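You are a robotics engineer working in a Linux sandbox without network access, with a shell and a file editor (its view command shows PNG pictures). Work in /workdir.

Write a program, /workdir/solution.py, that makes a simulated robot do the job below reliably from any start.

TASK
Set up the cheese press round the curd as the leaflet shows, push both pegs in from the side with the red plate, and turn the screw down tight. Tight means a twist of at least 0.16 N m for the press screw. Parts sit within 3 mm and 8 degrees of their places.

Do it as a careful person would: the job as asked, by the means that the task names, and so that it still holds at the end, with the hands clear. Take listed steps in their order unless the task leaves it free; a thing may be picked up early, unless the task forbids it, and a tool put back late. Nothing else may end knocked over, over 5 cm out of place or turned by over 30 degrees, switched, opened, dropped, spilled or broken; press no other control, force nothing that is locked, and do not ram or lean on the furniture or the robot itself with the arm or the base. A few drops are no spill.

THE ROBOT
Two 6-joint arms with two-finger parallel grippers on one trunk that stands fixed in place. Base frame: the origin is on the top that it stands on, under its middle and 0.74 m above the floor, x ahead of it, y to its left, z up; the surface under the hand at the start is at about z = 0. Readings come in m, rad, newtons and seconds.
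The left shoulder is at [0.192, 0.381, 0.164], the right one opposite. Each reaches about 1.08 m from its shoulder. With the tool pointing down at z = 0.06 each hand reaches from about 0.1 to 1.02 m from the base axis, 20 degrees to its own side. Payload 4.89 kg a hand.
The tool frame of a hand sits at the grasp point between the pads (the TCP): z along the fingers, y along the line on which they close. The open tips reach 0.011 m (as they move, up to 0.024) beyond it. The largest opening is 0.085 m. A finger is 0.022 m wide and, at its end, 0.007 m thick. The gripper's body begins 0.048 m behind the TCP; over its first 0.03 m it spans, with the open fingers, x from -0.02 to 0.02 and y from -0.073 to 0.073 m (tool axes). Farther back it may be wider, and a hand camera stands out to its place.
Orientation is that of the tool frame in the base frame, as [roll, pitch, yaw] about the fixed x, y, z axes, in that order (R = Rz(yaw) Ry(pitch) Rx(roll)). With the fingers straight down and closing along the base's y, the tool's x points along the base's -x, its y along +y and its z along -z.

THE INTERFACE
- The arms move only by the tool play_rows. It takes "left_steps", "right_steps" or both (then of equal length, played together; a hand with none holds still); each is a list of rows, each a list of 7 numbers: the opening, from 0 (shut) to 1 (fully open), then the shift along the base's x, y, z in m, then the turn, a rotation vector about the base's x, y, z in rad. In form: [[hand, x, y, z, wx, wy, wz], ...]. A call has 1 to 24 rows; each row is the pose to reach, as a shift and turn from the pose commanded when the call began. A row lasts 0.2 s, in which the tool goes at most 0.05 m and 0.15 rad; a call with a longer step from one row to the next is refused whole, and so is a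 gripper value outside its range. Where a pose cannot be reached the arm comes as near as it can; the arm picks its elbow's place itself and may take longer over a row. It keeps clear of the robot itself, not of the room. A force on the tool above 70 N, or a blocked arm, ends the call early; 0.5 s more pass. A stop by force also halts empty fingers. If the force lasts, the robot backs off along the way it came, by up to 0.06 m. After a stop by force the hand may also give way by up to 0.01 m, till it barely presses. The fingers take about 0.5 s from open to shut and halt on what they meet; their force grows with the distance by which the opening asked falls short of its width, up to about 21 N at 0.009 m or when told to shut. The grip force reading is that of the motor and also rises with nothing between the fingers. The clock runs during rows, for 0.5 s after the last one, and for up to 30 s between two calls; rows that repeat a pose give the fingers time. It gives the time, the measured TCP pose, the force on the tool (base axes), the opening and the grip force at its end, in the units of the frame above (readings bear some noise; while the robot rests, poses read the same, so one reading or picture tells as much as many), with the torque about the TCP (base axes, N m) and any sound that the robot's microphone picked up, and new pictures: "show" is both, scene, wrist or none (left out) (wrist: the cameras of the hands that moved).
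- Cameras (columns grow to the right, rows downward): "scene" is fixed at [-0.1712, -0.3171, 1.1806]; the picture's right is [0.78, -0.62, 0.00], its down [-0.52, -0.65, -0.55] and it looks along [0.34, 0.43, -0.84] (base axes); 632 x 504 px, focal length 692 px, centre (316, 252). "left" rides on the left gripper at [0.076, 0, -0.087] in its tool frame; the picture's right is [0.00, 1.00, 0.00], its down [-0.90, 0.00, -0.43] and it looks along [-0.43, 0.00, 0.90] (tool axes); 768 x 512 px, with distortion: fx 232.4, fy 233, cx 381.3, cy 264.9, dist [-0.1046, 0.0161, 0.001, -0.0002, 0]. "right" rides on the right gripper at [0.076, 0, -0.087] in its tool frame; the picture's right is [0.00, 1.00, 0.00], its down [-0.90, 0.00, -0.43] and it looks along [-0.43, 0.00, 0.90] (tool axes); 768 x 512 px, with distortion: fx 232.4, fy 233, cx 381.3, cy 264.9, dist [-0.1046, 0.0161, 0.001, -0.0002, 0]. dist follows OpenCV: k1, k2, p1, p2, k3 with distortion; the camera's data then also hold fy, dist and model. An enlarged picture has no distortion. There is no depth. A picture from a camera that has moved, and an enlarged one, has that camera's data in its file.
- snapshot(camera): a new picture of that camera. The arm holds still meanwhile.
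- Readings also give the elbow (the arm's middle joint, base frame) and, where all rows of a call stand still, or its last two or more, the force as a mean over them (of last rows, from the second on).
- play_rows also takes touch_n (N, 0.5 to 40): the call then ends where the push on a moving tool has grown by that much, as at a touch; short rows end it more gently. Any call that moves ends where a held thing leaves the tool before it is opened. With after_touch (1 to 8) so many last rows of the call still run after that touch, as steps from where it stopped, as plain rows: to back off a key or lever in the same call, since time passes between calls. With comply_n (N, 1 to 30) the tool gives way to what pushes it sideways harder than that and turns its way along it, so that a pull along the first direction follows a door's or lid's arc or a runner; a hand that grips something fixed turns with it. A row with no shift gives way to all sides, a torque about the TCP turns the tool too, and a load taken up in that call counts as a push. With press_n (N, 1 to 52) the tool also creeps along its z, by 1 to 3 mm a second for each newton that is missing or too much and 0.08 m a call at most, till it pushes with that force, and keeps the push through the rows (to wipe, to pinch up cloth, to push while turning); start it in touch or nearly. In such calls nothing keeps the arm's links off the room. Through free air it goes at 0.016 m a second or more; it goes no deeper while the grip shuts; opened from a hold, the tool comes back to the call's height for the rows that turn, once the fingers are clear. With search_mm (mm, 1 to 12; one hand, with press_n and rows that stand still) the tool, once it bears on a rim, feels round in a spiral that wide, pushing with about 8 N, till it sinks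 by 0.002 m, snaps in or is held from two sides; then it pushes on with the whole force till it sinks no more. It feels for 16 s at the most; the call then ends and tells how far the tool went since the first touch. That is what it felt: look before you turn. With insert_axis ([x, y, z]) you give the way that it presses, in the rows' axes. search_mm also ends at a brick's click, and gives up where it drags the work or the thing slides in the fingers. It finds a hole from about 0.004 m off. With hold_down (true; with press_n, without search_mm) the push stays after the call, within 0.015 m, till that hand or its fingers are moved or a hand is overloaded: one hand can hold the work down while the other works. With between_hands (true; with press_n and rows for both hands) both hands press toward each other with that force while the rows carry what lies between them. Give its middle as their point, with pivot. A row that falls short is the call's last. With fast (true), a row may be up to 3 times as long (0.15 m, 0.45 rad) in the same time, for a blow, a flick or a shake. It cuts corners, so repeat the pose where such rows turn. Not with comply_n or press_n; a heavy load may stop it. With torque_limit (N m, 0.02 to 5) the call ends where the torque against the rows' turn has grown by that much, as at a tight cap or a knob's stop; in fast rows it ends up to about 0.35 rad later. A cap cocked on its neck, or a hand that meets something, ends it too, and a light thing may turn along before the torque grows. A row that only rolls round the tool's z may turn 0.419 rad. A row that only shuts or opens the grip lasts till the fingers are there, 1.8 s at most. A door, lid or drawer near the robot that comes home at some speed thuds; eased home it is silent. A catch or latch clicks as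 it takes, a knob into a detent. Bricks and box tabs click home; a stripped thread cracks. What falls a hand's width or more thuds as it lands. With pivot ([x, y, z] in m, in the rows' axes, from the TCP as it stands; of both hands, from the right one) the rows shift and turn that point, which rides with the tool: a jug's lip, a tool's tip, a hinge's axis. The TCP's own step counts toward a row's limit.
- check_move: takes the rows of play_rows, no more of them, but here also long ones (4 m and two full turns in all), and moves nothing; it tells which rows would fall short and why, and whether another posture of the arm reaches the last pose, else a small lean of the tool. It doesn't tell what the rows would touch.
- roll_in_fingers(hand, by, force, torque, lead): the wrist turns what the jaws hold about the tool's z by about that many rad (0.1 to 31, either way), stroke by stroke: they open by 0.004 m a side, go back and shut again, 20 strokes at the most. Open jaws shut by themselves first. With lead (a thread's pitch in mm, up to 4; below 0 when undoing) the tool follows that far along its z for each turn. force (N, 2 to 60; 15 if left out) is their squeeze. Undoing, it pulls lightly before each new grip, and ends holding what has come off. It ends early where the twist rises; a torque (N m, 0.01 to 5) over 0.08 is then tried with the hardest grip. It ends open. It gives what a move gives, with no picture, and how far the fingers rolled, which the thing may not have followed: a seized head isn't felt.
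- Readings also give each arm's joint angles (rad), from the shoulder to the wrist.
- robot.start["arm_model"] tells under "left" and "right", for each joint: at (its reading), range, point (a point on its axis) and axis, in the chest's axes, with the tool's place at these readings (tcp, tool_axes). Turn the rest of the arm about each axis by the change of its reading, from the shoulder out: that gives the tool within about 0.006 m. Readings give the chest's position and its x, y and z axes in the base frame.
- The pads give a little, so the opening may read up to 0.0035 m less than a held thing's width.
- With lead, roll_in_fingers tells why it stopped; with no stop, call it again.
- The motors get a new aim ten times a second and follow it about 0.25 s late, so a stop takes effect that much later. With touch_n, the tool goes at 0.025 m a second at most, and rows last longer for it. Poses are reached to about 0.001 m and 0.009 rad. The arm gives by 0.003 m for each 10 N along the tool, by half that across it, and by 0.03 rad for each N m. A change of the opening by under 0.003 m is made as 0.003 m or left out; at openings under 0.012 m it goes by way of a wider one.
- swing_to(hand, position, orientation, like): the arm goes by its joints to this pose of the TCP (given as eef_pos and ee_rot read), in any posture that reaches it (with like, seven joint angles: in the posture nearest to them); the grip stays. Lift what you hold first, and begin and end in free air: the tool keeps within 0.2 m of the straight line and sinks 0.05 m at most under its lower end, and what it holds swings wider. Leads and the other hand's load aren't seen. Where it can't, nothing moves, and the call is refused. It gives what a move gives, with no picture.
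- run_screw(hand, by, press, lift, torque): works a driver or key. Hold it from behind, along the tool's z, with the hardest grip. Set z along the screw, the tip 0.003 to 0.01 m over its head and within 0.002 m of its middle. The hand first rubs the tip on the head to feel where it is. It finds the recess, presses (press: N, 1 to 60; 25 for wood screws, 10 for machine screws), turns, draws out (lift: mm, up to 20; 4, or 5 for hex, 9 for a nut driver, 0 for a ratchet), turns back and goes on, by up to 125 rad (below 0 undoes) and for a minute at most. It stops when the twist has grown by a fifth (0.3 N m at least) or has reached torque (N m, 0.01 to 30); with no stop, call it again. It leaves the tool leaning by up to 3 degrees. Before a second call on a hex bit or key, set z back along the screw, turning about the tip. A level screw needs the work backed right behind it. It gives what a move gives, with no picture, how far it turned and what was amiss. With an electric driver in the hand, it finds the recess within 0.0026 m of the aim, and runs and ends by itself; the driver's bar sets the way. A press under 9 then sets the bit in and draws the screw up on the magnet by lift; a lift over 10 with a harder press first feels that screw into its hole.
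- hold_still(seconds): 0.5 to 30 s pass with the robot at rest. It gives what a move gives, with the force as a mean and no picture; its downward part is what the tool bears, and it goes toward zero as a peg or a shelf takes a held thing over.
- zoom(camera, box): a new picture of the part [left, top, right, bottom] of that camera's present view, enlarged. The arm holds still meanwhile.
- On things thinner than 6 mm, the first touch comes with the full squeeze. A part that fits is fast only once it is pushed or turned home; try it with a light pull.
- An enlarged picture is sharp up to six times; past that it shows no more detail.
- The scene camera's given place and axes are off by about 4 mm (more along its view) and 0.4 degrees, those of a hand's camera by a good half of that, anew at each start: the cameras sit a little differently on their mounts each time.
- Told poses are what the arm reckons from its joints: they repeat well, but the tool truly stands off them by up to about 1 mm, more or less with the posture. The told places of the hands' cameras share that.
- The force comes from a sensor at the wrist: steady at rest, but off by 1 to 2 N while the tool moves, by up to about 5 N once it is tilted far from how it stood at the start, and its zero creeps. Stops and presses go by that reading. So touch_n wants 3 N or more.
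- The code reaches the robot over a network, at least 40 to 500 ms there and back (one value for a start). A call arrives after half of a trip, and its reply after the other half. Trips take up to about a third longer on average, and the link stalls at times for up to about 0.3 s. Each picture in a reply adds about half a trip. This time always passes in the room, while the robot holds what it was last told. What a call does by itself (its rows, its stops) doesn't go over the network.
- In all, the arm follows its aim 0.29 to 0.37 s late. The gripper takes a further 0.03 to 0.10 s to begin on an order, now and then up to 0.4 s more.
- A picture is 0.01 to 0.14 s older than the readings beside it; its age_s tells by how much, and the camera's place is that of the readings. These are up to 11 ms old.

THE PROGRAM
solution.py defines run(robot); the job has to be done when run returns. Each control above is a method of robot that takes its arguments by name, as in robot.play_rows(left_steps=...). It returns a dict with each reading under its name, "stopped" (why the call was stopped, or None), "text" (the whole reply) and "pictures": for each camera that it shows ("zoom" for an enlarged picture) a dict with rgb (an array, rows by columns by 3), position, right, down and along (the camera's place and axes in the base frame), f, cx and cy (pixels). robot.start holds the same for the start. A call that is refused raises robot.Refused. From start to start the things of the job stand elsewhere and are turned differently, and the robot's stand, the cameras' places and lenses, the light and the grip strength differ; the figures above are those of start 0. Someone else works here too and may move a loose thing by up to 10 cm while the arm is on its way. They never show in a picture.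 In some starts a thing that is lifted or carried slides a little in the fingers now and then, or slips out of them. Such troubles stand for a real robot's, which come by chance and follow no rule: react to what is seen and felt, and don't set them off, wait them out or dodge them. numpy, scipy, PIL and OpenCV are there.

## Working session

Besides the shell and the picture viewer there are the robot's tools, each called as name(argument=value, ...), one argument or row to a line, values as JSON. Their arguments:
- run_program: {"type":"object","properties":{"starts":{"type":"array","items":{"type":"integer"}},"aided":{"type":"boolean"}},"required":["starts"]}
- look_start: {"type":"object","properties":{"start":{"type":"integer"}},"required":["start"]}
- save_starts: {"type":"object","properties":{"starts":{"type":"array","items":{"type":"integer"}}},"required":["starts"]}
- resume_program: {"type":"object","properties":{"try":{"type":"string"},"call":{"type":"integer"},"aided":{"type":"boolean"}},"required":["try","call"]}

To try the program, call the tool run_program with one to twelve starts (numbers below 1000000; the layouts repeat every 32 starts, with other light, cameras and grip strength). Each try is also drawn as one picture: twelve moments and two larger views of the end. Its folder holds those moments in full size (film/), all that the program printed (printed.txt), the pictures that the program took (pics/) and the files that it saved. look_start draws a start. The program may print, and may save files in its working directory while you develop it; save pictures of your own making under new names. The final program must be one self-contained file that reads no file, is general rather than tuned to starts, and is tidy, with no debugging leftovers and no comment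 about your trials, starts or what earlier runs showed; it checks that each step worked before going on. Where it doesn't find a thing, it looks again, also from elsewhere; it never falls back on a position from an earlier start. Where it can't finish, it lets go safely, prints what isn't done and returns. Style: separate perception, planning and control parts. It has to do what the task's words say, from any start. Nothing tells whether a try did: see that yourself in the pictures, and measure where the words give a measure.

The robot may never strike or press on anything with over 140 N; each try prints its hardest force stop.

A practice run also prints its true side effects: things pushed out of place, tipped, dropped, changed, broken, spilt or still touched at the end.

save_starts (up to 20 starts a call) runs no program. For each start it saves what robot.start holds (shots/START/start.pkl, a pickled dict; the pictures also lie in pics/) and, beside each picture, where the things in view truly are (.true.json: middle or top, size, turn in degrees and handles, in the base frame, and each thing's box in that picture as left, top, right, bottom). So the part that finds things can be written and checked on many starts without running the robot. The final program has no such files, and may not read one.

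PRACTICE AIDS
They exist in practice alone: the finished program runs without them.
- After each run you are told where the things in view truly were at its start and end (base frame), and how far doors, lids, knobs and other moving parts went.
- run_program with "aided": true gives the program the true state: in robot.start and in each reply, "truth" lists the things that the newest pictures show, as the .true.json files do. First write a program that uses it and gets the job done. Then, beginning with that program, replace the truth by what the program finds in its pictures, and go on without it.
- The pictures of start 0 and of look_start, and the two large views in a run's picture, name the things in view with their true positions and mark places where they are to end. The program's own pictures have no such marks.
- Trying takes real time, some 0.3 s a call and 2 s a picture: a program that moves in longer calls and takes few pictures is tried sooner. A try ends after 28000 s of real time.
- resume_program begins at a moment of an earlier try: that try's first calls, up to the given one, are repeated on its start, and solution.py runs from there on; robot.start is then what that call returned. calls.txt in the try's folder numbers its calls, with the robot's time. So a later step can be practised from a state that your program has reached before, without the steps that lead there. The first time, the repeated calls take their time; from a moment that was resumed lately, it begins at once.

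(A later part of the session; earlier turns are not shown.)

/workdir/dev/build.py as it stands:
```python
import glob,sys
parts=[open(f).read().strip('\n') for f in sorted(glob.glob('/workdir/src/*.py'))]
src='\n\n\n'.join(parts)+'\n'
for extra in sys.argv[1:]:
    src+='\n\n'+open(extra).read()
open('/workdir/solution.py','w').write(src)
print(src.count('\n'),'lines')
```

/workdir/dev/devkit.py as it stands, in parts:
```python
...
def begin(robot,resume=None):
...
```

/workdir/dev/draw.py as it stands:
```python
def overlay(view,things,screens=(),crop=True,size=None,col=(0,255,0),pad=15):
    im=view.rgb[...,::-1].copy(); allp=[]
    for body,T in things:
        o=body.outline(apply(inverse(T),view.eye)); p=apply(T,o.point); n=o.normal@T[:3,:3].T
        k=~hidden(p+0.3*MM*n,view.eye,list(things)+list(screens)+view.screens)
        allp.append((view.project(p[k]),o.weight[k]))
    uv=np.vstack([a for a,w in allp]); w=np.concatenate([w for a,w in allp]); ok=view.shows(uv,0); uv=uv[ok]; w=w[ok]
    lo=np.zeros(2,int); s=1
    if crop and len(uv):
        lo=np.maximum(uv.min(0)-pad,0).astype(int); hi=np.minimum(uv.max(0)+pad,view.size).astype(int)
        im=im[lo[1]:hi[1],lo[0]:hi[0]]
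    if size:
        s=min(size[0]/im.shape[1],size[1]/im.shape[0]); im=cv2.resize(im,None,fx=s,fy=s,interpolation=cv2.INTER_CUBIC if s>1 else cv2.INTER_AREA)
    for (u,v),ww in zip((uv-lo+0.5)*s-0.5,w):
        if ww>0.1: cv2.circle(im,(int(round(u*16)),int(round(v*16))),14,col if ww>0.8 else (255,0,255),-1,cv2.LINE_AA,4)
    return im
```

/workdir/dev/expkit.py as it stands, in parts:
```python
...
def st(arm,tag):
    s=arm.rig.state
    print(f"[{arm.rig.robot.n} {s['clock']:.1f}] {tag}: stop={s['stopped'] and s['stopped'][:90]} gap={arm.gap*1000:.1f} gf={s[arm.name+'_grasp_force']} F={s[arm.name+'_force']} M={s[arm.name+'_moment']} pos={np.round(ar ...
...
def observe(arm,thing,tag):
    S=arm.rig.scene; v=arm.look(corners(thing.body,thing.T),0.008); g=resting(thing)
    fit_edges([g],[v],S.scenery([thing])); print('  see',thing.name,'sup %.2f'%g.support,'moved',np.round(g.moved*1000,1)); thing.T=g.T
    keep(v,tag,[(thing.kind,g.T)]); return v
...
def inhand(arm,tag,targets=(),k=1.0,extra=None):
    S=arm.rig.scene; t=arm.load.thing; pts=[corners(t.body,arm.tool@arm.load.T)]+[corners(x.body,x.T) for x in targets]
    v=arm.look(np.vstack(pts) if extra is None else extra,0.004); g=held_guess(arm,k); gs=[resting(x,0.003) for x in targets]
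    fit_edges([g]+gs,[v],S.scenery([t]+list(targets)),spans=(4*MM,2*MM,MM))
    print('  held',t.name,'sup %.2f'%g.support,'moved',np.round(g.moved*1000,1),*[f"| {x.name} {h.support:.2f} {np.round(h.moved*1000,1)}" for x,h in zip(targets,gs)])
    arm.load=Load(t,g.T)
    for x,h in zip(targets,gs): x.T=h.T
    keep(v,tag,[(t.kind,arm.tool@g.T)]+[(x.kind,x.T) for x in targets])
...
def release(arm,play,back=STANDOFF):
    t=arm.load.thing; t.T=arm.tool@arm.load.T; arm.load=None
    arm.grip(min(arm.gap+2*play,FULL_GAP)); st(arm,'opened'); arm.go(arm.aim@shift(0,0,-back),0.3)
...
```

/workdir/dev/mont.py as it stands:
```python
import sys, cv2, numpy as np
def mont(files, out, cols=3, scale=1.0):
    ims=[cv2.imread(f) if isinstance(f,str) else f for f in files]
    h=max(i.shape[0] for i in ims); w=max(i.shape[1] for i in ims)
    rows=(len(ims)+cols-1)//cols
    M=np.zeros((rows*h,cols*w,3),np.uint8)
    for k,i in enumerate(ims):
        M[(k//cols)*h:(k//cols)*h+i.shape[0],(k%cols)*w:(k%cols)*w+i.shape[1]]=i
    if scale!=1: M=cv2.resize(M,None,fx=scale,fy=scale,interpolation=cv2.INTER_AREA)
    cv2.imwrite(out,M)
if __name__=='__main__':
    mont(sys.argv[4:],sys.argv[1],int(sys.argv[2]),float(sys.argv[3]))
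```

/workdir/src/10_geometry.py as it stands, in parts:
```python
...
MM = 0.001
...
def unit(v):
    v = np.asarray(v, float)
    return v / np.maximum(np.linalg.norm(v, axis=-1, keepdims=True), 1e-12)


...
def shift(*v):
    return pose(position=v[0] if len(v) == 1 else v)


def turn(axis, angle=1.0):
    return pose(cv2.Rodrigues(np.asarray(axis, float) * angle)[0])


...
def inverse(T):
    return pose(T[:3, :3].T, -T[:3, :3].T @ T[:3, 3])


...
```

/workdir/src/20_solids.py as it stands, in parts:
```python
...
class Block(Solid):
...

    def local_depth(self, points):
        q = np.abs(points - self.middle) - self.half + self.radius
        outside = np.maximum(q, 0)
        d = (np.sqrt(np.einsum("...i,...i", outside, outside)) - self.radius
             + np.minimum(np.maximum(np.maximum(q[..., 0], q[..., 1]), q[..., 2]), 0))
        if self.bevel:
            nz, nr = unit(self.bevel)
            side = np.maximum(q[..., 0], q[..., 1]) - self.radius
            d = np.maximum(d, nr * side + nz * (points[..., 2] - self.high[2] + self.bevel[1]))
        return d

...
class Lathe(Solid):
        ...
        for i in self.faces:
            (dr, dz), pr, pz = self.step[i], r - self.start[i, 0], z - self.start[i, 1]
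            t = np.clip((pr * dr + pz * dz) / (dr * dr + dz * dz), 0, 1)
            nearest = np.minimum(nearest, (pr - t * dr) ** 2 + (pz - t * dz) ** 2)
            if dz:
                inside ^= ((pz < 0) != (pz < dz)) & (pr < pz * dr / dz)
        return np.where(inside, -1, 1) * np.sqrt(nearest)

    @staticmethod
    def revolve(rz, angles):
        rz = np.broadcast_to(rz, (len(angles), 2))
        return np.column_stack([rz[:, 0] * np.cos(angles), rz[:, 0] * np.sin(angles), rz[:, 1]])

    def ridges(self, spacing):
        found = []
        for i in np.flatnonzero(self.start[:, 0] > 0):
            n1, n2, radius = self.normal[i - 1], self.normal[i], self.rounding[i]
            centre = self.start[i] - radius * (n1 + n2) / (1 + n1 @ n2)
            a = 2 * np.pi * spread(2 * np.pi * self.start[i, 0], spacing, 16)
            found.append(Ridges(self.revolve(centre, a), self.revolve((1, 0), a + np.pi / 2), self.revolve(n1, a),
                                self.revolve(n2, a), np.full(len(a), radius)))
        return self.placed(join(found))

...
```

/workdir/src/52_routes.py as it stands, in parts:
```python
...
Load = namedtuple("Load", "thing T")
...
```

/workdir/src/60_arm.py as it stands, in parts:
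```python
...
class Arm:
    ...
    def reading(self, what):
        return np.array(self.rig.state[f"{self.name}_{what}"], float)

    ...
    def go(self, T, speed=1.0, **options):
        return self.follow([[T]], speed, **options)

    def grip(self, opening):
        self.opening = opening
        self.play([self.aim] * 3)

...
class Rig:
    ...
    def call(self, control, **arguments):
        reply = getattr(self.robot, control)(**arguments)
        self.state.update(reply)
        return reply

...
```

run_program(
  starts=[14],
  aided=true,
)

```text
start 14: the program ran to its end; ended at 121 s after 69 calls; force stops 0; side effects: none; picture: runs/009_start14/film.png
truly, at the start (base frame, m): cheese press base middle [0.337, 0.225, 0.021], turned -87.0 degrees; press post middle [0.466, 0.157, 0.096], turned 36.0 degrees; locking peg middle [0.34, -0.135, 0.006], turned 83.0 degrees; press post middle [0.365, 0.045, 0.096], turned -63.0 degrees; locking peg middle [0.553, -0.17, 0.006], turned -63.0 degrees; whey dish middle [0.248, 0.421, 0.012], turned -89.0 degrees; drainer middle [0.276, 0.573, 0.009], turned 68.0 degrees; round curd middle [0.55, 0.586, 0.018], turned -52.0 degrees; mould hoop middle [0.448, 0.413, 0.026], turned 99.0 degrees; follower middle [0.268, 0.041, 0.017], turned 97.0 degrees; pressure block middle [0.126, 0.028, 0.013], turned 142.0 degrees; cross beam middle [0.123, 0.174, 0.015], turned 44.0 degrees; press screw middle [0.293, -0.038, 0.016], turned -82.0 degrees; post holder middle [0.445, -0.04, 0.017], turned -90.0 degrees; leaflet middle [0.615, 0.283, 0.133], turned -89.0 degrees; curd saucer middle [0.41, 0.535, 0.004], turned -90.0 degrees
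truly, at the end (base frame, m): cheese press base middle [0.361, 0.245, 0.021], turned -83.0 degrees; press post middle [0.466, 0.157, 0.096], turned 36.0 degrees; locking peg middle [0.34, -0.135, 0.006], turned 83.0 degrees; press post middle [0.365, 0.045, 0.096], turned -63.0 degrees; locking peg middle [0.553, -0.17, 0.006], turned -63.0 degrees; whey dish middle [0.338, 0.223, 0.053], turned 165.0 degrees; drainer middle [0.338, 0.223, 0.054], turned -11.0 degrees; round curd middle [0.55, 0.586, 0.018], turned -52.0 degrees; mould hoop middle [0.448, 0.413, 0.026], turned 99.0 degrees; follower middle [0.268, 0.041, 0.017], turned 97.0 degrees; pressure block middle [0.126, 0.028, 0.013], turned 142.0 degrees; cross beam middle [0.123, 0.174, 0.015], turned 44.0 degrees; press screw middle [0.293, -0.038, 0.016], turned -82.0 degrees; curd saucer middle [0.41, 0.535, 0.004], turned -90.0 degrees; leaflet middle [0.615, 0.283, 0.133], turned -89.0 degrees; garden board middle [0.38, -0.615, 0.011], turned -90.0 degrees
1.5, -0.4, 2.7] M=[-0.02, -0.1, 0.01] pos=[550.5 585.7  36.4]
[65 116.9]   held: stop=None gap=50.8 gf=3.3 F=[-1.2, -0.1, 2.7] M=[-0.05, -0.06, 0.01] pos=[550.5 585.7  36.4]
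  see curd sup 0.90 moved [-0.2 -0.2 -0.1  0.1 -0.  -0. ]
[{'name': 'cheese press base', 'centre': [0.361, 0.245, 0.021], 'size': [0.236, 0.136, 0.041], 'yaw': -83.0, 'tilt': 0, 'foot_top_z': [0.0, 0.041]}, {'name': 'press post', 'centre': [0.466, 0.157, 0.096], 'size': [0.028, 0.03, 0.191], 'yaw': 36.0, 'tilt': 0, 'foot_top_z': [0.0, 0.191]}, {'name': 'locking peg', 'centre': [0.34, -0.135, 0.006], 'size': [0.016, 0.061, 0.016], 'yaw': 83.0, 'tilt': 13, 'foot_top_z': [-0.006, 0.019]}, {'name': 'press post', 'centre': [0.365, 0.045, 0.096], 'size': [0.028, 0.03, 0.191], 'yaw': -63.0, 'tilt': 0, 'foot_top_z': [0.0, 0.191]}, {'name': 'locking peg', 'centre': [0.553, -0.17, 0.006], 'size': [0.016, 0.061, 0.016], 'yaw': -63.0, 'tilt': 13, 'foot_top_z': [-0.006, 0.019]}, {'name': 'whey dish', 'centre': [0.338, 0.223, 0.053], 'size': [0.114, 0.114, 0.024], 'yaw': 165.0, 'tilt': 0, 'foot_top_z': [0.041, 0.065]}, {'name': 'drainer', 'centre': [0.338, 0.223, 0.054], 'size': [0.076, 0.076, 0.018], 'yaw': -11.0, 'tilt': 0, 'foot_top_z': [0.045, 0.063]}, {'name': 'round curd', 'centre': [0.55, 0.586, 0.018], 'size': [0.056, 0.056, 0.036], 'yaw': -52.0, 'tilt': 0, 'foot_top_z': [0.0, 0.036]}, {'name': 'mould hoop', 'centre': [0.448, 0.413, 0.026], 'size': [0.066, 0.066, 0.052], 'yaw': 99.0, 'tilt': 0, 'foot_top_z': [0.0, 0.052]}, {'name': 'follower', 'centre': [0.268, 0.041, 0.017], 'size': [0.059, 0.059, 0.033], 'yaw': 97.0, 'tilt': 0, 'foot_top_z': [0.0, 0.033]}, {'name': 'pressure block', 'centre': [0.126, 0.028, 0.013], 'size': [0.04, 0.04, 0.026], 'yaw': 142.0, 'tilt': 0, 'foot_top_z': [0.0, 0.026]}, {'name': 'cross beam', 'centre': [0.123, 0.174, 0.015], 'size': [0.224, 0.036, 0.029], 'yaw': 44.0, 'tilt': 0, 'foot_top_z': [0.0, 0.029]}, {'name': 'press screw', 'centre': [0.293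, -0.038, 0.016], 'size': [0.052, 0.045, 0.088], 'yaw': -82.0, 'tilt': 77, 'foot_top_z': [-0.016, 0.048]}, {'name': 'curd saucer', 'centre': [0.41, 0.535, 0.004], 'size': [0.091, 0.091, 0.008], 'yaw': -90.0, 'tilt': 0, 'foot_top_z': [0.0, 0.009]}, {'name': 'leaflet', 'centre': [0.615, 0.283, 0.133], 'size': [0.42, 0.193, 0.265], 'yaw': -89.0, 'tilt': 0, 'foot_top_z': [0.0, 0.265]}, {'name': 'garden board', 'centre': [0.38, -0.615, 0.011], 'size': [0.27, 0.21, 0.022], 'yaw': -90.0, 'tilt': 0, 'foot_top_z': [0.0, 0.022]}]
```

```bash
cd /workdir && cut -c1-230 runs/009_start14/printed.txt | head -48; python dev/mont.py viz/a.png 4 0.5 runs/009_start14/ov00[0-7]*.png
```

```text
cal left 5 sup 0.90 0.80 [3.375e+02 2.251e+02 1.000e-01] z[-0.001 -0.001  1.   ] yaw -87.7 [0.48 0.93 1.3 ] [-2.05 -1.39  3.81] [ 0.16 -0.05  0.73 -0.47 -0.44  0.69]
== dish left 1.41
  see dish sup 0.80 moved [ 0.3  0.4 -0.3  1.   1.3  0. ]
  see dish sup 0.84 moved [-0.1  0.2  0.   0.2 -0.  -0. ]
[17 40.7] at grasp: stop=None gap=17.3 gf=0.0 F=[-0.1, 0.3, -0.1] M=[-0.04, 0.01, 0.03] pos=[301.2 392.7  34.6]
[18 42.3] shut: stop=None gap=4.7 gf=32.9 F=[-0.6, -0.7, 0.0] M=[0.11, -0.03, 0.0] pos=[301.2 392.6  34.6]
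[19 44.1] lifted: stop=None gap=4.7 gf=32.1 F=[0.3, 0.3, -2.2] M=[-0.05, 0.04, 0.01] pos=[300.9 392.6  94.3]
  held dish sup 0.79 moved [-0.6 -1.  -0.4 15.6  0.3  2.9]
  held dish sup 0.73 moved [-0.2 -0.1  0.2 10.6 21.   2. ] | base 0.30 [ 1.  -0.9 -0.8 -3.2  0.7 16.1]
  held dish sup 0.76 moved [ 0.  -0.   0.   0.7  0.9 -0.1] | base 0.34 [ 0.4 -2.4  0.2 -0.6 -2.1  1.8]
   off [0.38 0.08 9.  ] rot [ 4.5 -1.3 -0.3]
[26 53.1] down: stop=stopped in row 3 (left hand): the force on the tool changed by as much as was asked; the c gap=4.3 gf=32.5 F=[0.5, -0.1, -1.8] M=[0.04, 0.03, 0.01] pos=[298.3 178.4  75.7]
   off [ 0.65 -0.18  4.92] rot [ 1.8 -2.  -0.2]
[27 54.7] opened: stop=None gap=10.1 gf=0.0 F=[0.2, -0.2, -1.4] M=[0.07, -0.02, 0.01] pos=[298.3 178.4  75.8]
  see dish sup 0.77 moved [ 0.3  0.5  0.5  4.6 -1.8  0. ]
   truth [([0.338, 0.223, 0.053], 165.0, 0)] goal [0.3388 0.2219 0.0474]
== drainer left 1.94
  see drainer sup 0.94 moved [-0.2  0.1 -0.7  0.8 -0.7 -0. ]
  see drainer sup 0.94 moved [ 0.1 -0.   0.1  0.8 -0.6 -0. ]
[36 68.2] at grasp: stop=None gap=85.3 gf=0.1 F=[-0.8, 0.6, 0.2] M=[-0.08, -0.11, -0.01] pos=[276.2 573.3  22.1]
[37 69.9] shut: stop=None gap=74.5 gf=34.5 F=[-0.6, 0.6, -0.2] M=[-0.08, -0.1, -0.01] pos=[276.3 573.3  22.3]
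[38 71.7] lifted: stop=None gap=74.5 gf=34.5 F=[-0.1, 0.1, -0.9] M=[-0.02, -0.02, -0.01] pos=[276.3 572.9  82.1]
  held drainer sup 0.95 moved [-0.2 -0.2  0.4 -0.5 -0.5 -0.1]
  held drainer sup 0.95 moved [-0.  -0.   0.  -0.8  0.6 -0. ] | dish 0.92 [-0.1  0.2  0.  -0.1 -0.3 -0. ]
  held drainer sup 0.95 moved [-0.   0.   0.  -0.4 -0.3 -0. ] | dish 0.94 [-0.1 -0.  -0.1 -0.1 -0.2 -0. ]
   off [ 0.35 -0.2  23.18] rot [ 3.7 -1.   4.4]
[45 82.4] down: stop=stopped in row 8 (left hand): the force on the tool changed by as much as was asked; the c gap=74.5 gf=34.2 F=[-0.3, 0.4, 1.2] M=[-0.04, -0.08, -0.01] pos=[338.6 223.1  67.4]
   off [ 0.22  0.16 -0.32] rot [ 3.7 -1.   4.4]
[46 84.0] opened: stop=None gap=77.8 gf=0.1 F=[-0.7, 0.6, 0.3] M=[-0.09, -0.1, 0.0] pos=[338.4 223.1  67.2]
  see drainer sup 0.96 moved [-0.2 -0.2 -0.2 -0.5 -1.7 -0. ]
   truth [([0.338, 0.223, 0.054], -11.0, 0)] goal [0.3384 0.223  0.0536]
  see curd sup 0.90 moved [ 1.  -0.2 -0.1  0.   0.  -0. ]
[53 97.4] at grasp: stop=None gap=80.6 gf=0.1 F=[-0.3, 0.4, 0.5] M=[-0.04, -0.05, 0.0] pos=[550.6 585.9  35.2]
[55 100.5] shut 54: stop=None gap=54.0 gf=0.7 F=[-0.7, 0.1, 1.1] M=[-0.02, -0.07, 0.0] pos=[550.6 585.9  35.3]
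[56 102.1]   held: stop=None gap=54.0 gf=0.2 F=[-0.8, 0.2, 0.7] M=[-0.03, -0.08, 0.01] pos=[550.6 585.9  35.3]
[58 105.2] shut 53: stop=None gap=52.6 gf=1.1 F=[-0.2, 0.5, 0.8] M=[-0.02, -0.12, 0.0] pos=[550.5 585.8  35.2]
[59 106.8]   held: stop=None gap=52.6 gf=1.7 F=[-0.9, 0.5, -0.3] M=[-0.05, -0.12, -0.01] pos=[550.5 585.8  35.2]
[61 110.2] shut 52: stop=None gap=51.5 gf=2.1 F=[-1.0, 0.0, 1.8] M=[-0.03, -0.09, 0.0] pos=[550.5 585.8  35.6]
[62 111.8]   held: stop=None gap=51.5 gf=2.2 F=[-0.8, -0.1, 2.3] M=[-0.02, -0.08, -0.01] pos=[550.5 585.8  35.6]
[64 115.3] shut 51: stop=None gap=50.8 gf=2.8 F=[-1.5, -0.4, 2.7] M=[-0.02, -0.1, 0.01] pos=[550.5 585.7  36.4]
[65 116.9]   held: stop=None gap=50.8 gf=3.3 F=[-1.2, -0.1, 2.7] M=[-0.05, -0.06, 0.01] pos=[550.5 585.7  36.4]
  see curd sup 0.90 moved [-0.2 -0.2 -0.1  0.1 -0.  -0. ]
[{'name': 'cheese press base', 'centre': [0.361, 0.245, 0.021], 'size': [0.236, 0.136, 0.041], 'yaw': -83.0, 'tilt': 0, 'foot_top_z': [0.0, 0.041]}, {'name': 'press post', 'centre': [0.466, 0.157, 0.096], 'size': [0.028, 0.03, 0.1
```

View /workdir/viz/a.png

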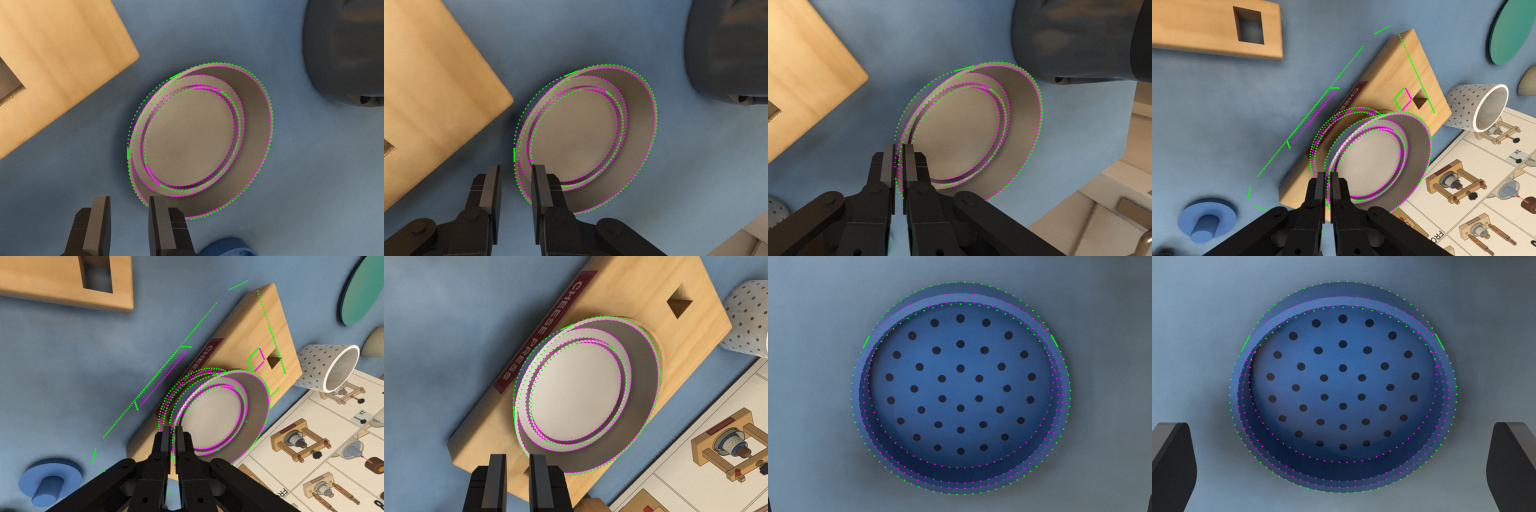

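```bash
cd /workdir
cat > dev/exp4.py <<'EOF'
def run(robot):
    rig=begin(robot,('009_start14',53)); S=rig.scene; L,R=rig.arms; rig.only=L; arm=L
    for g in (52,49):
        arm.grip(g*MM); st(arm,f'shut {g}')
        for k in range(3): rig.call('hold_still',seconds=.5); st(arm,'  held')
    thing=S['curd']; arm.load=Load(thing,inverse(arm.tool)@thing.T); thing.T=None
    arm.go(shift(0,0,0.06)@arm.aim,0.4); st(arm,'lifted'); inhand(arm,'a')
    for k in range(2):
        arm.go(shift(-0.1,-0.1,0.05)@arm.aim@turn(Z,1),1); arm.go(shift(0.1,0.1,-0.05)@arm.aim@turn(Z,-1),1); st(arm,'shaken'); inhand(arm,'b')
    arm.go(shift(0,0,-0.065)@arm.aim,0.2,touch_n=3); st(arm,'down')
    for g in (46,43):
        arm.grip(g*MM); st(arm,f'shut {g}')
        for k in range(2): rig.call('hold_still',seconds=.5); st(arm,'  held')
    release(arm,0.015); observe(arm,thing,'c')
EOF
python dev/build.py dev/devkit.py dev/expkit.py dev/exp4.py
```

```text
1406 lines
```

resume_program(
  try="009_start14",
  call=53,
  aided=true,
)

```text
start 14: the program ran to its end; ended at 136 s after 26 calls; force stops 0; side effects: cp curd broken; picture: runs/010_start14/film.png
truly, at the start (base frame, m): cheese press base middle [0.337, 0.225, 0.021], turned -87.0 degrees; press post middle [0.466, 0.157, 0.096], turned 36.0 degrees; locking peg middle [0.34, -0.135, 0.006], turned 83.0 degrees; press post middle [0.365, 0.045, 0.096], turned -63.0 degrees; locking peg middle [0.553, -0.17, 0.006], turned -63.0 degrees; whey dish middle [0.248, 0.421, 0.012], turned -89.0 degrees; drainer middle [0.276, 0.573, 0.009], turned 68.0 degrees; round curd middle [0.55, 0.586, 0.018], turned -52.0 degrees; mould hoop middle [0.448, 0.413, 0.026], turned 99.0 degrees; follower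 middle [0.268, 0.041, 0.017], turned 97.0 degrees; pressure block middle [0.126, 0.028, 0.013], turned 142.0 degrees; cross beam middle [0.123, 0.174, 0.015], turned 44.0 degrees; press screw middle [0.293, -0.038, 0.016], turned -82.0 degrees; post holder middle [0.445, -0.04, 0.017], turned -90.0 degrees; leaflet middle [0.615, 0.283, 0.133], turned -89.0 degrees; curd saucer middle [0.41, 0.535, 0.004], turned -90.0 degrees
truly, at the end (base frame, m): cheese press base middle [0.361, 0.245, 0.021], turned -83.0 degrees; press post middle [0.466, 0.157, 0.096], turned 36.0 degrees; locking peg middle [0.34, -0.135, 0.006], turned 83.0 degrees; press post middle [0.365, 0.045, 0.096], turned -63.0 degrees; locking peg middle [0.553, -0.17, 0.006], turned -63.0 degrees; whey dish middle [0.338, 0.223, 0.053], turned 165.0 degrees; drainer middle [0.338, 0.223, 0.054], turned -11.0 degrees; round curd middle [0.55, 0.586, 0.018], turned -52.0 degrees; mould hoop middle [0.448, 0.413, 0.026], turned 99.0 degrees; follower middle [0.268, 0.041, 0.017], turned 97.0 degrees; pressure block middle [0.126, 0.028, 0.013], turned 142.0 degrees; cross beam middle [0.123, 0.174, 0.015], turned 44.0 degrees; press screw middle [0.293, -0.038, 0.016], turned -82.0 degrees; curd saucer middle [0.41, 0.535, 0.004], turned -90.0 degrees; leaflet middle [0.615, 0.283, 0.133], turned -89.0 degrees; garden board middle [0.38, -0.615, 0.011], turned -90.0 degrees
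550.6 585.7  36.2]
[55 101.0]   held: stop=None gap=52.6 gf=1.8 F=[-0.4, -0.2, 2.2] M=[-0.02, -0.05, 0.0] pos=[550.6 585.7  36.2]
[56 102.0]   held: stop=None gap=52.6 gf=1.8 F=[-0.1, 0.0, 2.1] M=[-0.05, -0.01, -0.01] pos=[550.6 585.7  36.2]
[57 103.1]   held: stop=None gap=52.6 gf=1.8 F=[-0.1, -0.1, 1.8] M=[-0.01, -0.01, -0.01] pos=[550.6 585.7  36.2]
[58 104.6] shut 49: stop=stopped in row 3 (left hand): the held thing left the tool; the commanded pose is now the  gap=50.8 gf=1.2 F=[-0.2, -0.3, -0.2] M=[0.03, 0.0, 0.0] pos=[550.6 585.8  35. ]
[59 105.7]   held: stop=None gap=49.7 gf=1.6 F=[-0.1, -0.1, -0.2] M=[0.02, 0.0, 0.0] pos=[550.7 585.7  34.7]
[60 106.8]   held: stop=None gap=49.3 gf=1.9 F=[-0.6, -0.1, -0.4] M=[0.01, -0.05, 0.0] pos=[550.7 585.7  34.7]
[61 107.9]   held: stop=None gap=49.3 gf=2.6 F=[-0.2, -0.1, -0.5] M=[0.0, -0.03, 0.0] pos=[550.7 585.7  34.7]
[62 109.7] lifted: stop=None gap=49.3 gf=1.9 F=[-0.4, 0.5, -1.8] M=[-0.08, -0.05, -0.01] pos=[550.5 585.5  94.5]
  held curd sup 0.28 moved [ 0.2  0.   0.1 -0.2 -2.1 -0. ]
[65 115.1] shaken: stop=None gap=49.3 gf=1.8 F=[-1.2, 0.0, -1.0] M=[0.0, -0.18, 0.0] pos=[550.3 586.1  94.7]
  held curd sup 0.29 moved [ 0.   0.   0.  -0.  -2.4 -0. ]
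[68 120.5] shaken: stop=None gap=49.3 gf=2.2 F=[0.1, 0.2, -0.9] M=[-0.04, 0.01, 0.0] pos=[550.7 586.4  94.8]
  held curd sup 0.29 moved [ 0.   0.1  0.  -0.7 -2.2 -0. ]
[70 124.1] down: stop=stopped in row 9 (left hand): the force on the tool changed by as much as was asked; the c gap=49.3 gf=1.6 F=[0.2, 0.3, 0.0] M=[-0.05, 0.03, 0.0] pos=[550.4 586.2  33.5]
[71 125.8] shut 46: stop=stopped in row 3 (left hand): the held thing left the tool; the commanded pose is now the  gap=47.9 gf=1.6 F=[-0.4, 0.0, 0.7] M=[0.03, -0.05, -0.01] pos=[550.6 586.1  34.5]
[72 126.9]   held: stop=None gap=46.1 gf=3.4 F=[-0.2, -0.2, 1.4] M=[0.04, -0.02, 0.0] pos=[550.6 586.   34.7]
[73 128.0]   held: stop=None gap=46.1 gf=3.9 F=[-0.3, -0.1, 1.1] M=[-0.02, -0.06, 0.01] pos=[550.6 586.   34.7]
[74 129.3] shut 43: stop=None gap=43.9 gf=5.9 F=[-0.6, -0.3, 1.6] M=[0.05, -0.02, 0.0] pos=[550.6 586.   35. ]
[75 130.4]   held: stop=None gap=43.9 gf=6.0 F=[-0.5, -0.8, 1.6] M=[0.07, 0.0, 0.0] pos=[550.6 586.   35. ]
[76 131.5]   held: stop=None gap=43.9 gf=5.7 F=[-0.4, -0.4, 1.3] M=[0.0, -0.03, -0.01] pos=[550.6 586.   35. ]
[77 133.2] opened: stop=None gap=73.4 gf=0.0 F=[-0.2, -0.5, 0.6] M=[0.07, -0.02, 0.01] pos=[550.6 586.   35. ]
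  see curd sup 0.60 moved [-1.7  1.2 -0.2 -0.7 -0.  -0. ]
```

```bash
cd /workdir && python dev/mont.py viz/a.png 2 0.8 runs/010_start14/ov00*.png; head -3 runs/010_start14/printed.txt | cut -c1-300
```

```text
[54 99.9] shut 52: stop=None gap=52.6 gf=1.9 F=[-0.3, -0.1, 2.0] M=[-0.04, -0.02, 0.0] pos=[550.6 585.7  36.2]
[55 101.0]   held: stop=None gap=52.6 gf=1.8 F=[-0.4, -0.2, 2.2] M=[-0.02, -0.05, 0.0] pos=[550.6 585.7  36.2]
[56 102.0]   held: stop=None gap=52.6 gf=1.8 F=[-0.1, 0.0, 2.1] M=[-0.05, -0.01, -0.01] pos=[550.6 585.7  36.2]
```

View /workdir/viz/a.png

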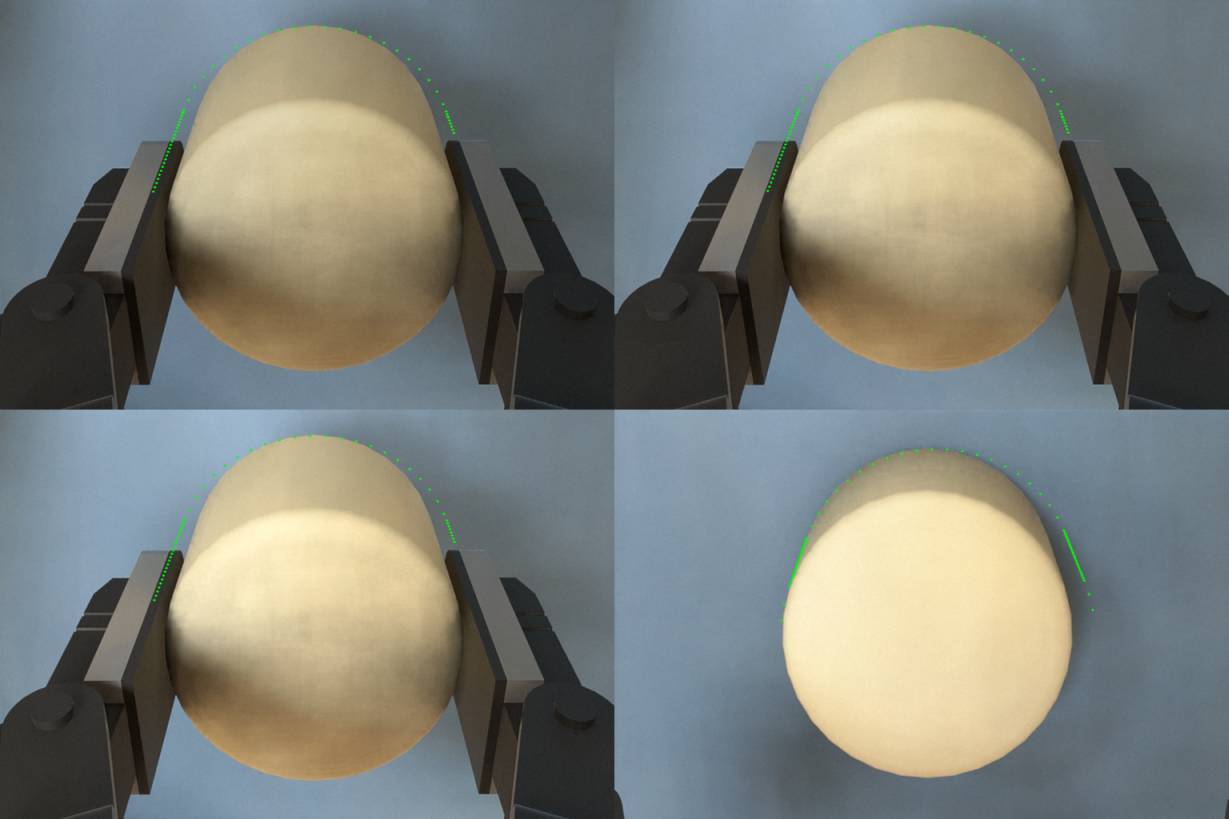

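```bash
cd /workdir && python - <<'EOF'
p='src/20_solids.py'; s=open(p).read()
old=s[s.index("    def local_depth(self, points):\n        r, z = np.hypot"):s.index("    @staticmethod\n    def revolve")]
new='''    def rounded(self, i):
        """The centre of the rounding at a vertex, and the normals of the faces that meet there."""
        n1, n2 = self.normal[i - 1], self.normal[i]
        return self.start[i] - self.rounding[i] * (n1 + n2) / (1 + n1 @ n2), n1, n2

    @cached_property
    def section(self):
        """The profile with its roundings cut off, as rows of (r, z, step in r, step in z)."""
        points = []
        for i, radius in enumerate(self.rounding):
            centre, n1, n2 = self.rounded(i)
            points += [centre + radius * unit(n) for n in (n1, n1 + n2, n2)] if radius else [centre]
        rows = np.hstack([points, np.roll(points, -1, 0) - points])
        return rows[2 * rows[:, 0] + rows[:, 2] > 0]

    def local_depth(self, points):
        r, z = np.hypot(points[..., 0], points[..., 1]), points[..., 2]
        nearest = np.full(r.shape, np.inf)
        inside = np.zeros(r.shape, bool)
        for r0, z0, dr, dz in self.section:
            pr, pz = r - r0, z - z0
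            t = np.clip((pr * dr + pz * dz) / (dr * dr + dz * dz), 0, 1)
            nearest = np.minimum(nearest, (pr - t * dr) ** 2 + (pz - t * dz) ** 2)
            if dz:
                inside ^= ((pz < 0) != (pz < dz)) & (pr < pz * dr / dz)
        return np.where(inside, -1, 1) * np.sqrt(nearest)

'''
s=s.replace(old,new)
s=s.replace('''            n1, n2, radius = self.normal[i - 1], self.normal[i], self.rounding[i]
            centre = self.start[i] - radius * (n1 + n2) / (1 + n1 @ n2)
''','''            centre, n1, n2 = self.rounded(i)
''').replace("self.revolve(n2, a), np.full(len(a), radius)))","self.revolve(n2, a), np.full(len(a), self.rounding[i])))")
open(p,'w').write(s)
EOF
cat > dev/exp4.py <<'EOF'
def run(robot):
    rig=begin(robot,('009_start14',53)); S=rig.scene; L,R=rig.arms; rig.only=L; arm=L; thing=S['curd']; rel=inverse(thing.T)@arm.aim
    for g in (53,52,51,50):
        arm.grip(g*MM); st(arm,f'shut {g}'); F=[]
        for k in range(4): rig.call('hold_still',seconds=.5); F.append((float(arm.reading('grasp_force')),round(arm.gap*1000,1)))
        print(F)
        arm.load=Load(thing,inverse(arm.tool)@thing.T); thing.T=None; home=arm.aim
        arm.go(shift(0,0,0.06)@arm.aim,0.4); st(arm,'lifted'); inhand(arm,'a')
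        for k in range(2):
            arm.go(shift(-0.1,-0.1,0.05)@arm.aim@turn(Z,1),.7); arm.go(shift(0.1,0.1,-0.05)@arm.aim@turn(Z,-1),.7); st(arm,'shaken')
        inhand(arm,'b')
        arm.go(home,0.2,touch_n=3); st(arm,'down')
        release(arm,0.012,0.03); observe(arm,thing,'c'); arm.go(thing.T@rel,0.3)
EOF
python dev/build.py dev/devkit.py dev/expkit.py dev/exp4.py
```

```text
1419 lines
```

resume_program(
  try="009_start14",
  call=53,
)

```text
start 14: the program ran to its end; ended at 205 s after 68 calls; force stops 0; side effects: none; picture: runs/011_start14/film.png
truly, at the start (base frame, m): cheese press base middle [0.337, 0.225, 0.021], turned -87.0 degrees; press post middle [0.466, 0.157, 0.096], turned 36.0 degrees; locking peg middle [0.34, -0.135, 0.006], turned 83.0 degrees; press post middle [0.365, 0.045, 0.096], turned -63.0 degrees; locking peg middle [0.553, -0.17, 0.006], turned -63.0 degrees; whey dish middle [0.248, 0.421, 0.012], turned -89.0 degrees; drainer middle [0.276, 0.573, 0.009], turned 68.0 degrees; round curd middle [0.55, 0.586, 0.018], turned -52.0 degrees; mould hoop middle [0.448, 0.413, 0.026], turned 99.0 degrees; follower middle [0.268, 0.041, 0.017], turned 97.0 degrees; pressure block middle [0.126, 0.028, 0.013], turned 142.0 degrees; cross beam middle [0.123, 0.174, 0.015], turned 44.0 degrees; press screw middle [0.293, -0.038, 0.016], turned -82.0 degrees; post holder middle [0.445, -0.04, 0.017], turned -90.0 degrees; leaflet middle [0.615, 0.283, 0.133], turned -89.0 degrees; curd saucer middle [0.41, 0.535, 0.004], turned -90.0 degrees
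truly, at the end (base frame, m): cheese press base middle [0.361, 0.245, 0.021], turned -83.0 degrees; press post middle [0.466, 0.157, 0.096], turned 36.0 degrees; locking peg middle [0.34, -0.135, 0.006], turned 83.0 degrees; press post middle [0.365, 0.045, 0.096], turned -63.0 degrees; locking peg middle [0.553, -0.17, 0.006], turned -63.0 degrees; whey dish middle [0.338, 0.223, 0.053], turned 165.0 degrees; drainer middle [0.338, 0.223, 0.054], turned -11.0 degrees; round curd middle [0.551, 0.584, 0.018], turned -53.0 degrees; mould hoop middle [0.448, 0.413, 0.026], turned 99.0 degrees; follower middle [0.268, 0.041, 0.017], turned 97.0 degrees; pressure block middle [0.126, 0.028, 0.013], turned 142.0 degrees; cross beam middle [0.123, 0.174, 0.015], turned 44.0 degrees; press screw middle [0.293, -0.038, 0.016], turned -82.0 degrees; curd saucer middle [0.41, 0.535, 0.004], turned -90.0 degrees; leaflet middle [0.615, 0.283, 0.133], turned -89.0 degrees; garden board middle [0.38, -0.615, 0.011], turned -90.0 degrees
.9 F=[-0.4, 0.4, -1.0] M=[-0.06, -0.06, 0.0] pos=[551.8 585.6  94.6]
[81 143.0] shaken: stop=None gap=52.6 gf=1.9 F=[-0.5, 0.4, -1.8] M=[-0.07, -0.08, 0.0] pos=[552.  585.4  94.7]
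  held curd sup 0.62 moved [-0.  -0.   0.2 -0.2 -4.9 -0. ]
[83 146.6] down: stop=None gap=52.6 gf=1.3 F=[-0.6, 0.3, -0.8] M=[-0.03, -0.07, 0.01] pos=[552.1 585.4  34.9]
[84 148.2] opened: stop=None gap=76.3 gf=0.1 F=[-0.6, 0.3, 0.0] M=[-0.04, -0.08, 0.01] pos=[552.1 585.4  34.9]
  see curd sup 0.93 moved [-0.6 -1.4  1.4  0.3 -0.1 -0. ]
[88 153.2] shut 51: stop=stopped in row 3 (left hand): the held thing left the tool; the commanded pose is now the  gap=52.6 gf=1.0 F=[-0.4, -0.5, 0.5] M=[0.08, -0.02, 0.01] pos=[551.3 584.8  34.7]
[(1.6, 60.8), (1.4, 51.1), (2.5, 51.1), (2.0, 51.1)]
[93 159.3] lifted: stop=None gap=51.1 gf=1.4 F=[-0.9, 0.0, -1.2] M=[0.0, -0.14, 0.0] pos=[551.4 584.5  94. ]
  held curd sup 0.53 moved [ -0.2   0.1   0.8  -0.3 -29.5  -0.1]
[96 164.7] shaken: stop=None gap=51.1 gf=2.0 F=[-2.0, 0.4, -1.4] M=[-0.07, -0.3, -0.01] pos=[551.1 584.2  94.8]
[98 169.8] shaken: stop=None gap=51.1 gf=1.4 F=[-1.3, 0.2, -1.1] M=[-0.04, -0.19, 0.01] pos=[551.9 584.5  93.8]
  held curd sup 0.57 moved [  0.1   0.    0.4  -0.8 -21.1  -0.4]
[100 173.4] down: stop=None gap=51.1 gf=1.4 F=[-0.1, 0.4, -1.0] M=[-0.06, -0.02, 0.01] pos=[551.2 584.2  34.9]
[101 175.0] opened: stop=None gap=75.2 gf=0.1 F=[-0.2, 0.4, -0.1] M=[-0.06, -0.03, 0.01] pos=[551.2 584.2  34.8]
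  see curd sup 0.93 moved [-0.4 -0.5  0.9 -0.8  1.3  0. ]
[105 179.9] shut 50: stop=stopped in row 3 (left hand): the held thing left the tool; the commanded pose is now the  gap=50.8 gf=2.0 F=[-0.1, 0.2, -0.8] M=[-0.03, -0.01, 0.01] pos=[551.1 583.8  34.3]
[(2.3, 50.4), (2.4, 50.4), (2.4, 50.4), (2.0, 50.4)]
[110 186.1] lifted: stop=None gap=50.4 gf=1.8 F=[-0.6, -0.8, -1.5] M=[0.11, -0.1, 0.0] pos=[550.6 583.9  94.5]
  held curd sup 0.44 moved [-0.7  0.3  1.3 -0.9 -7.5  0. ]
[113 191.4] shaken: stop=None gap=50.4 gf=2.0 F=[-0.8, -0.9, -1.3] M=[0.11, -0.12, 0.0] pos=[550.8 583.8  94.4]
[115 196.6] shaken: stop=None gap=50.4 gf=1.3 F=[0.2, -0.6, -1.2] M=[0.07, 0.01, 0.01] pos=[550.8 583.9  93.8]
  held curd sup 0.53 moved [  0.4   0.3   0.3   0.  -36.   -0.2]
[117 200.2] down: stop=None gap=50.4 gf=2.4 F=[0.2, 0.5, 0.4] M=[-0.04, -0.02, 0.02] pos=[551.2 583.8  34.3]
[118 201.8] opened: stop=None gap=74.5 gf=0.1 F=[0.0, 0.2, 0.2] M=[-0.04, 0.0, 0.0] pos=[551.1 583.8  34.3]
  see curd sup 0.83 moved [-0.2 -1.   1.1 -0.5  0.7  0. ]
```

```bash
cd /workdir && python dev/mont.py viz/a.png 3 0.5 runs/011_start14/ov0*.png; head -22 runs/011_start14/printed.txt | cut -c1-200
```

```text
[54 99.5] shut 53: stop=None gap=53.3 gf=1.0 F=[-1.1, -0.5, 1.6] M=[0.05, -0.13, 0.01] pos=[550.6 585.7  35.9]
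[(1.4, 53.3), (1.1, 53.3), (0.2, 53.3), (1.0, 53.3)]
[59 105.7] lifted: stop=None gap=53.3 gf=1.0 F=[-0.6, -0.3, -2.0] M=[0.03, -0.07, -0.01] pos=[551.  586.   95.5]
  held curd sup 0.72 moved [-2.2  0.   2.9 -0.2  4.2 -0.1]
[62 111.0] shaken: stop=None gap=53.3 gf=0.9 F=[-0.2, 0.4, -1.2] M=[-0.07, -0.03, 0.0] pos=[551.1 585.5  95. ]
[64 116.2] shaken: stop=None gap=52.9 gf=1.3 F=[-0.8, 0.5, -1.1] M=[-0.08, -0.1, -0.01] pos=[551.2 585.4  95.3]
  held curd sup 0.72 moved [ 0.   0.   3.6  0.4 16.1 -0.1]
[66 119.8] down: stop=stopped in row 8 (left hand): the force on the tool changed by as much as was asked; the c gap=53.3 gf=1.4 F=[-0.6, 0.7, -0.4] M=[-0.09, -0.07, 0.0] pos=[551.5 585.3  37.6]
[67 121.3] opened: stop=None gap=76.7 gf=0.0 F=[-0.5, 0.5, 0.3] M=[-0.07, -0.07, 0.0] pos=[551.5 585.3  38.3]
  see curd sup 0.92 moved [-1.8 -1.3  3.5  0.6  0.1 -0. ]
[71 126.3] shut 52: stop=None gap=52.6 gf=1.7 F=[-0.5, 0.4, 1.2] M=[-0.06, -0.02, 0.0] pos=[552.2 585.5  35. ]
[(2.1, 52.6), (1.9, 52.6), (1.4, 52.6), (1.6, 52.6)]
[76 132.5] lifted: stop=None gap=52.6 gf=1.0 F=[0.0, 1.0, -1.9] M=[-0.15, -0.01, 0.01] pos=[552.1 585.2  94.4]
  held curd sup 0.63 moved [-0.9  0.5  0.6 -1.9 -5.3 -0.4]
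[79 137.9] shaken: stop=None gap=52.6 gf=0.9 F=[-0.4, 0.4, -1.0] M=[-0.06, -0.06, 0.0] pos=[551.8 585.6  94.6]
[81 143.0] shaken: stop=None gap=52.6 gf=1.9 F=[-0.5, 0.4, -1.8] M=[-0.07, -0.08, 0.0] pos=[552.  585.4  94.7]
  held curd sup 0.62 moved [-0.  -0.   0.2 -0.2 -4.9 -0. ]
[83 146.6] down: stop=None gap=52.6 gf=1.3 F=[-0.6, 0.3, -0.8] M=[-0.03, -0.07, 0.01] pos=[552.1 585.4  34.9]
[84 148.2] opened: stop=None gap=76.3 gf=0.1 F=[-0.6, 0.3, 0.0] M=[-0.04, -0.08, 0.01] pos=[552.1 585.4  34.9]
  see curd sup 0.93 moved [-0.6 -1.4  1.4  0.3 -0.1 -0. ]
[88 153.2] shut 51: stop=stopped in row 3 (left hand): the held thing left the tool; the commanded pose is now the  gap=52.6 gf=1.0 F=[-0.4, -0.5, 0.5] M=[0.08, -0.02, 0.01] pos=[551.3 584.8  34.7]
[(1.6, 60.8), (1.4, 51.1), (2.5, 51.1), (2.0, 51.1)]
```

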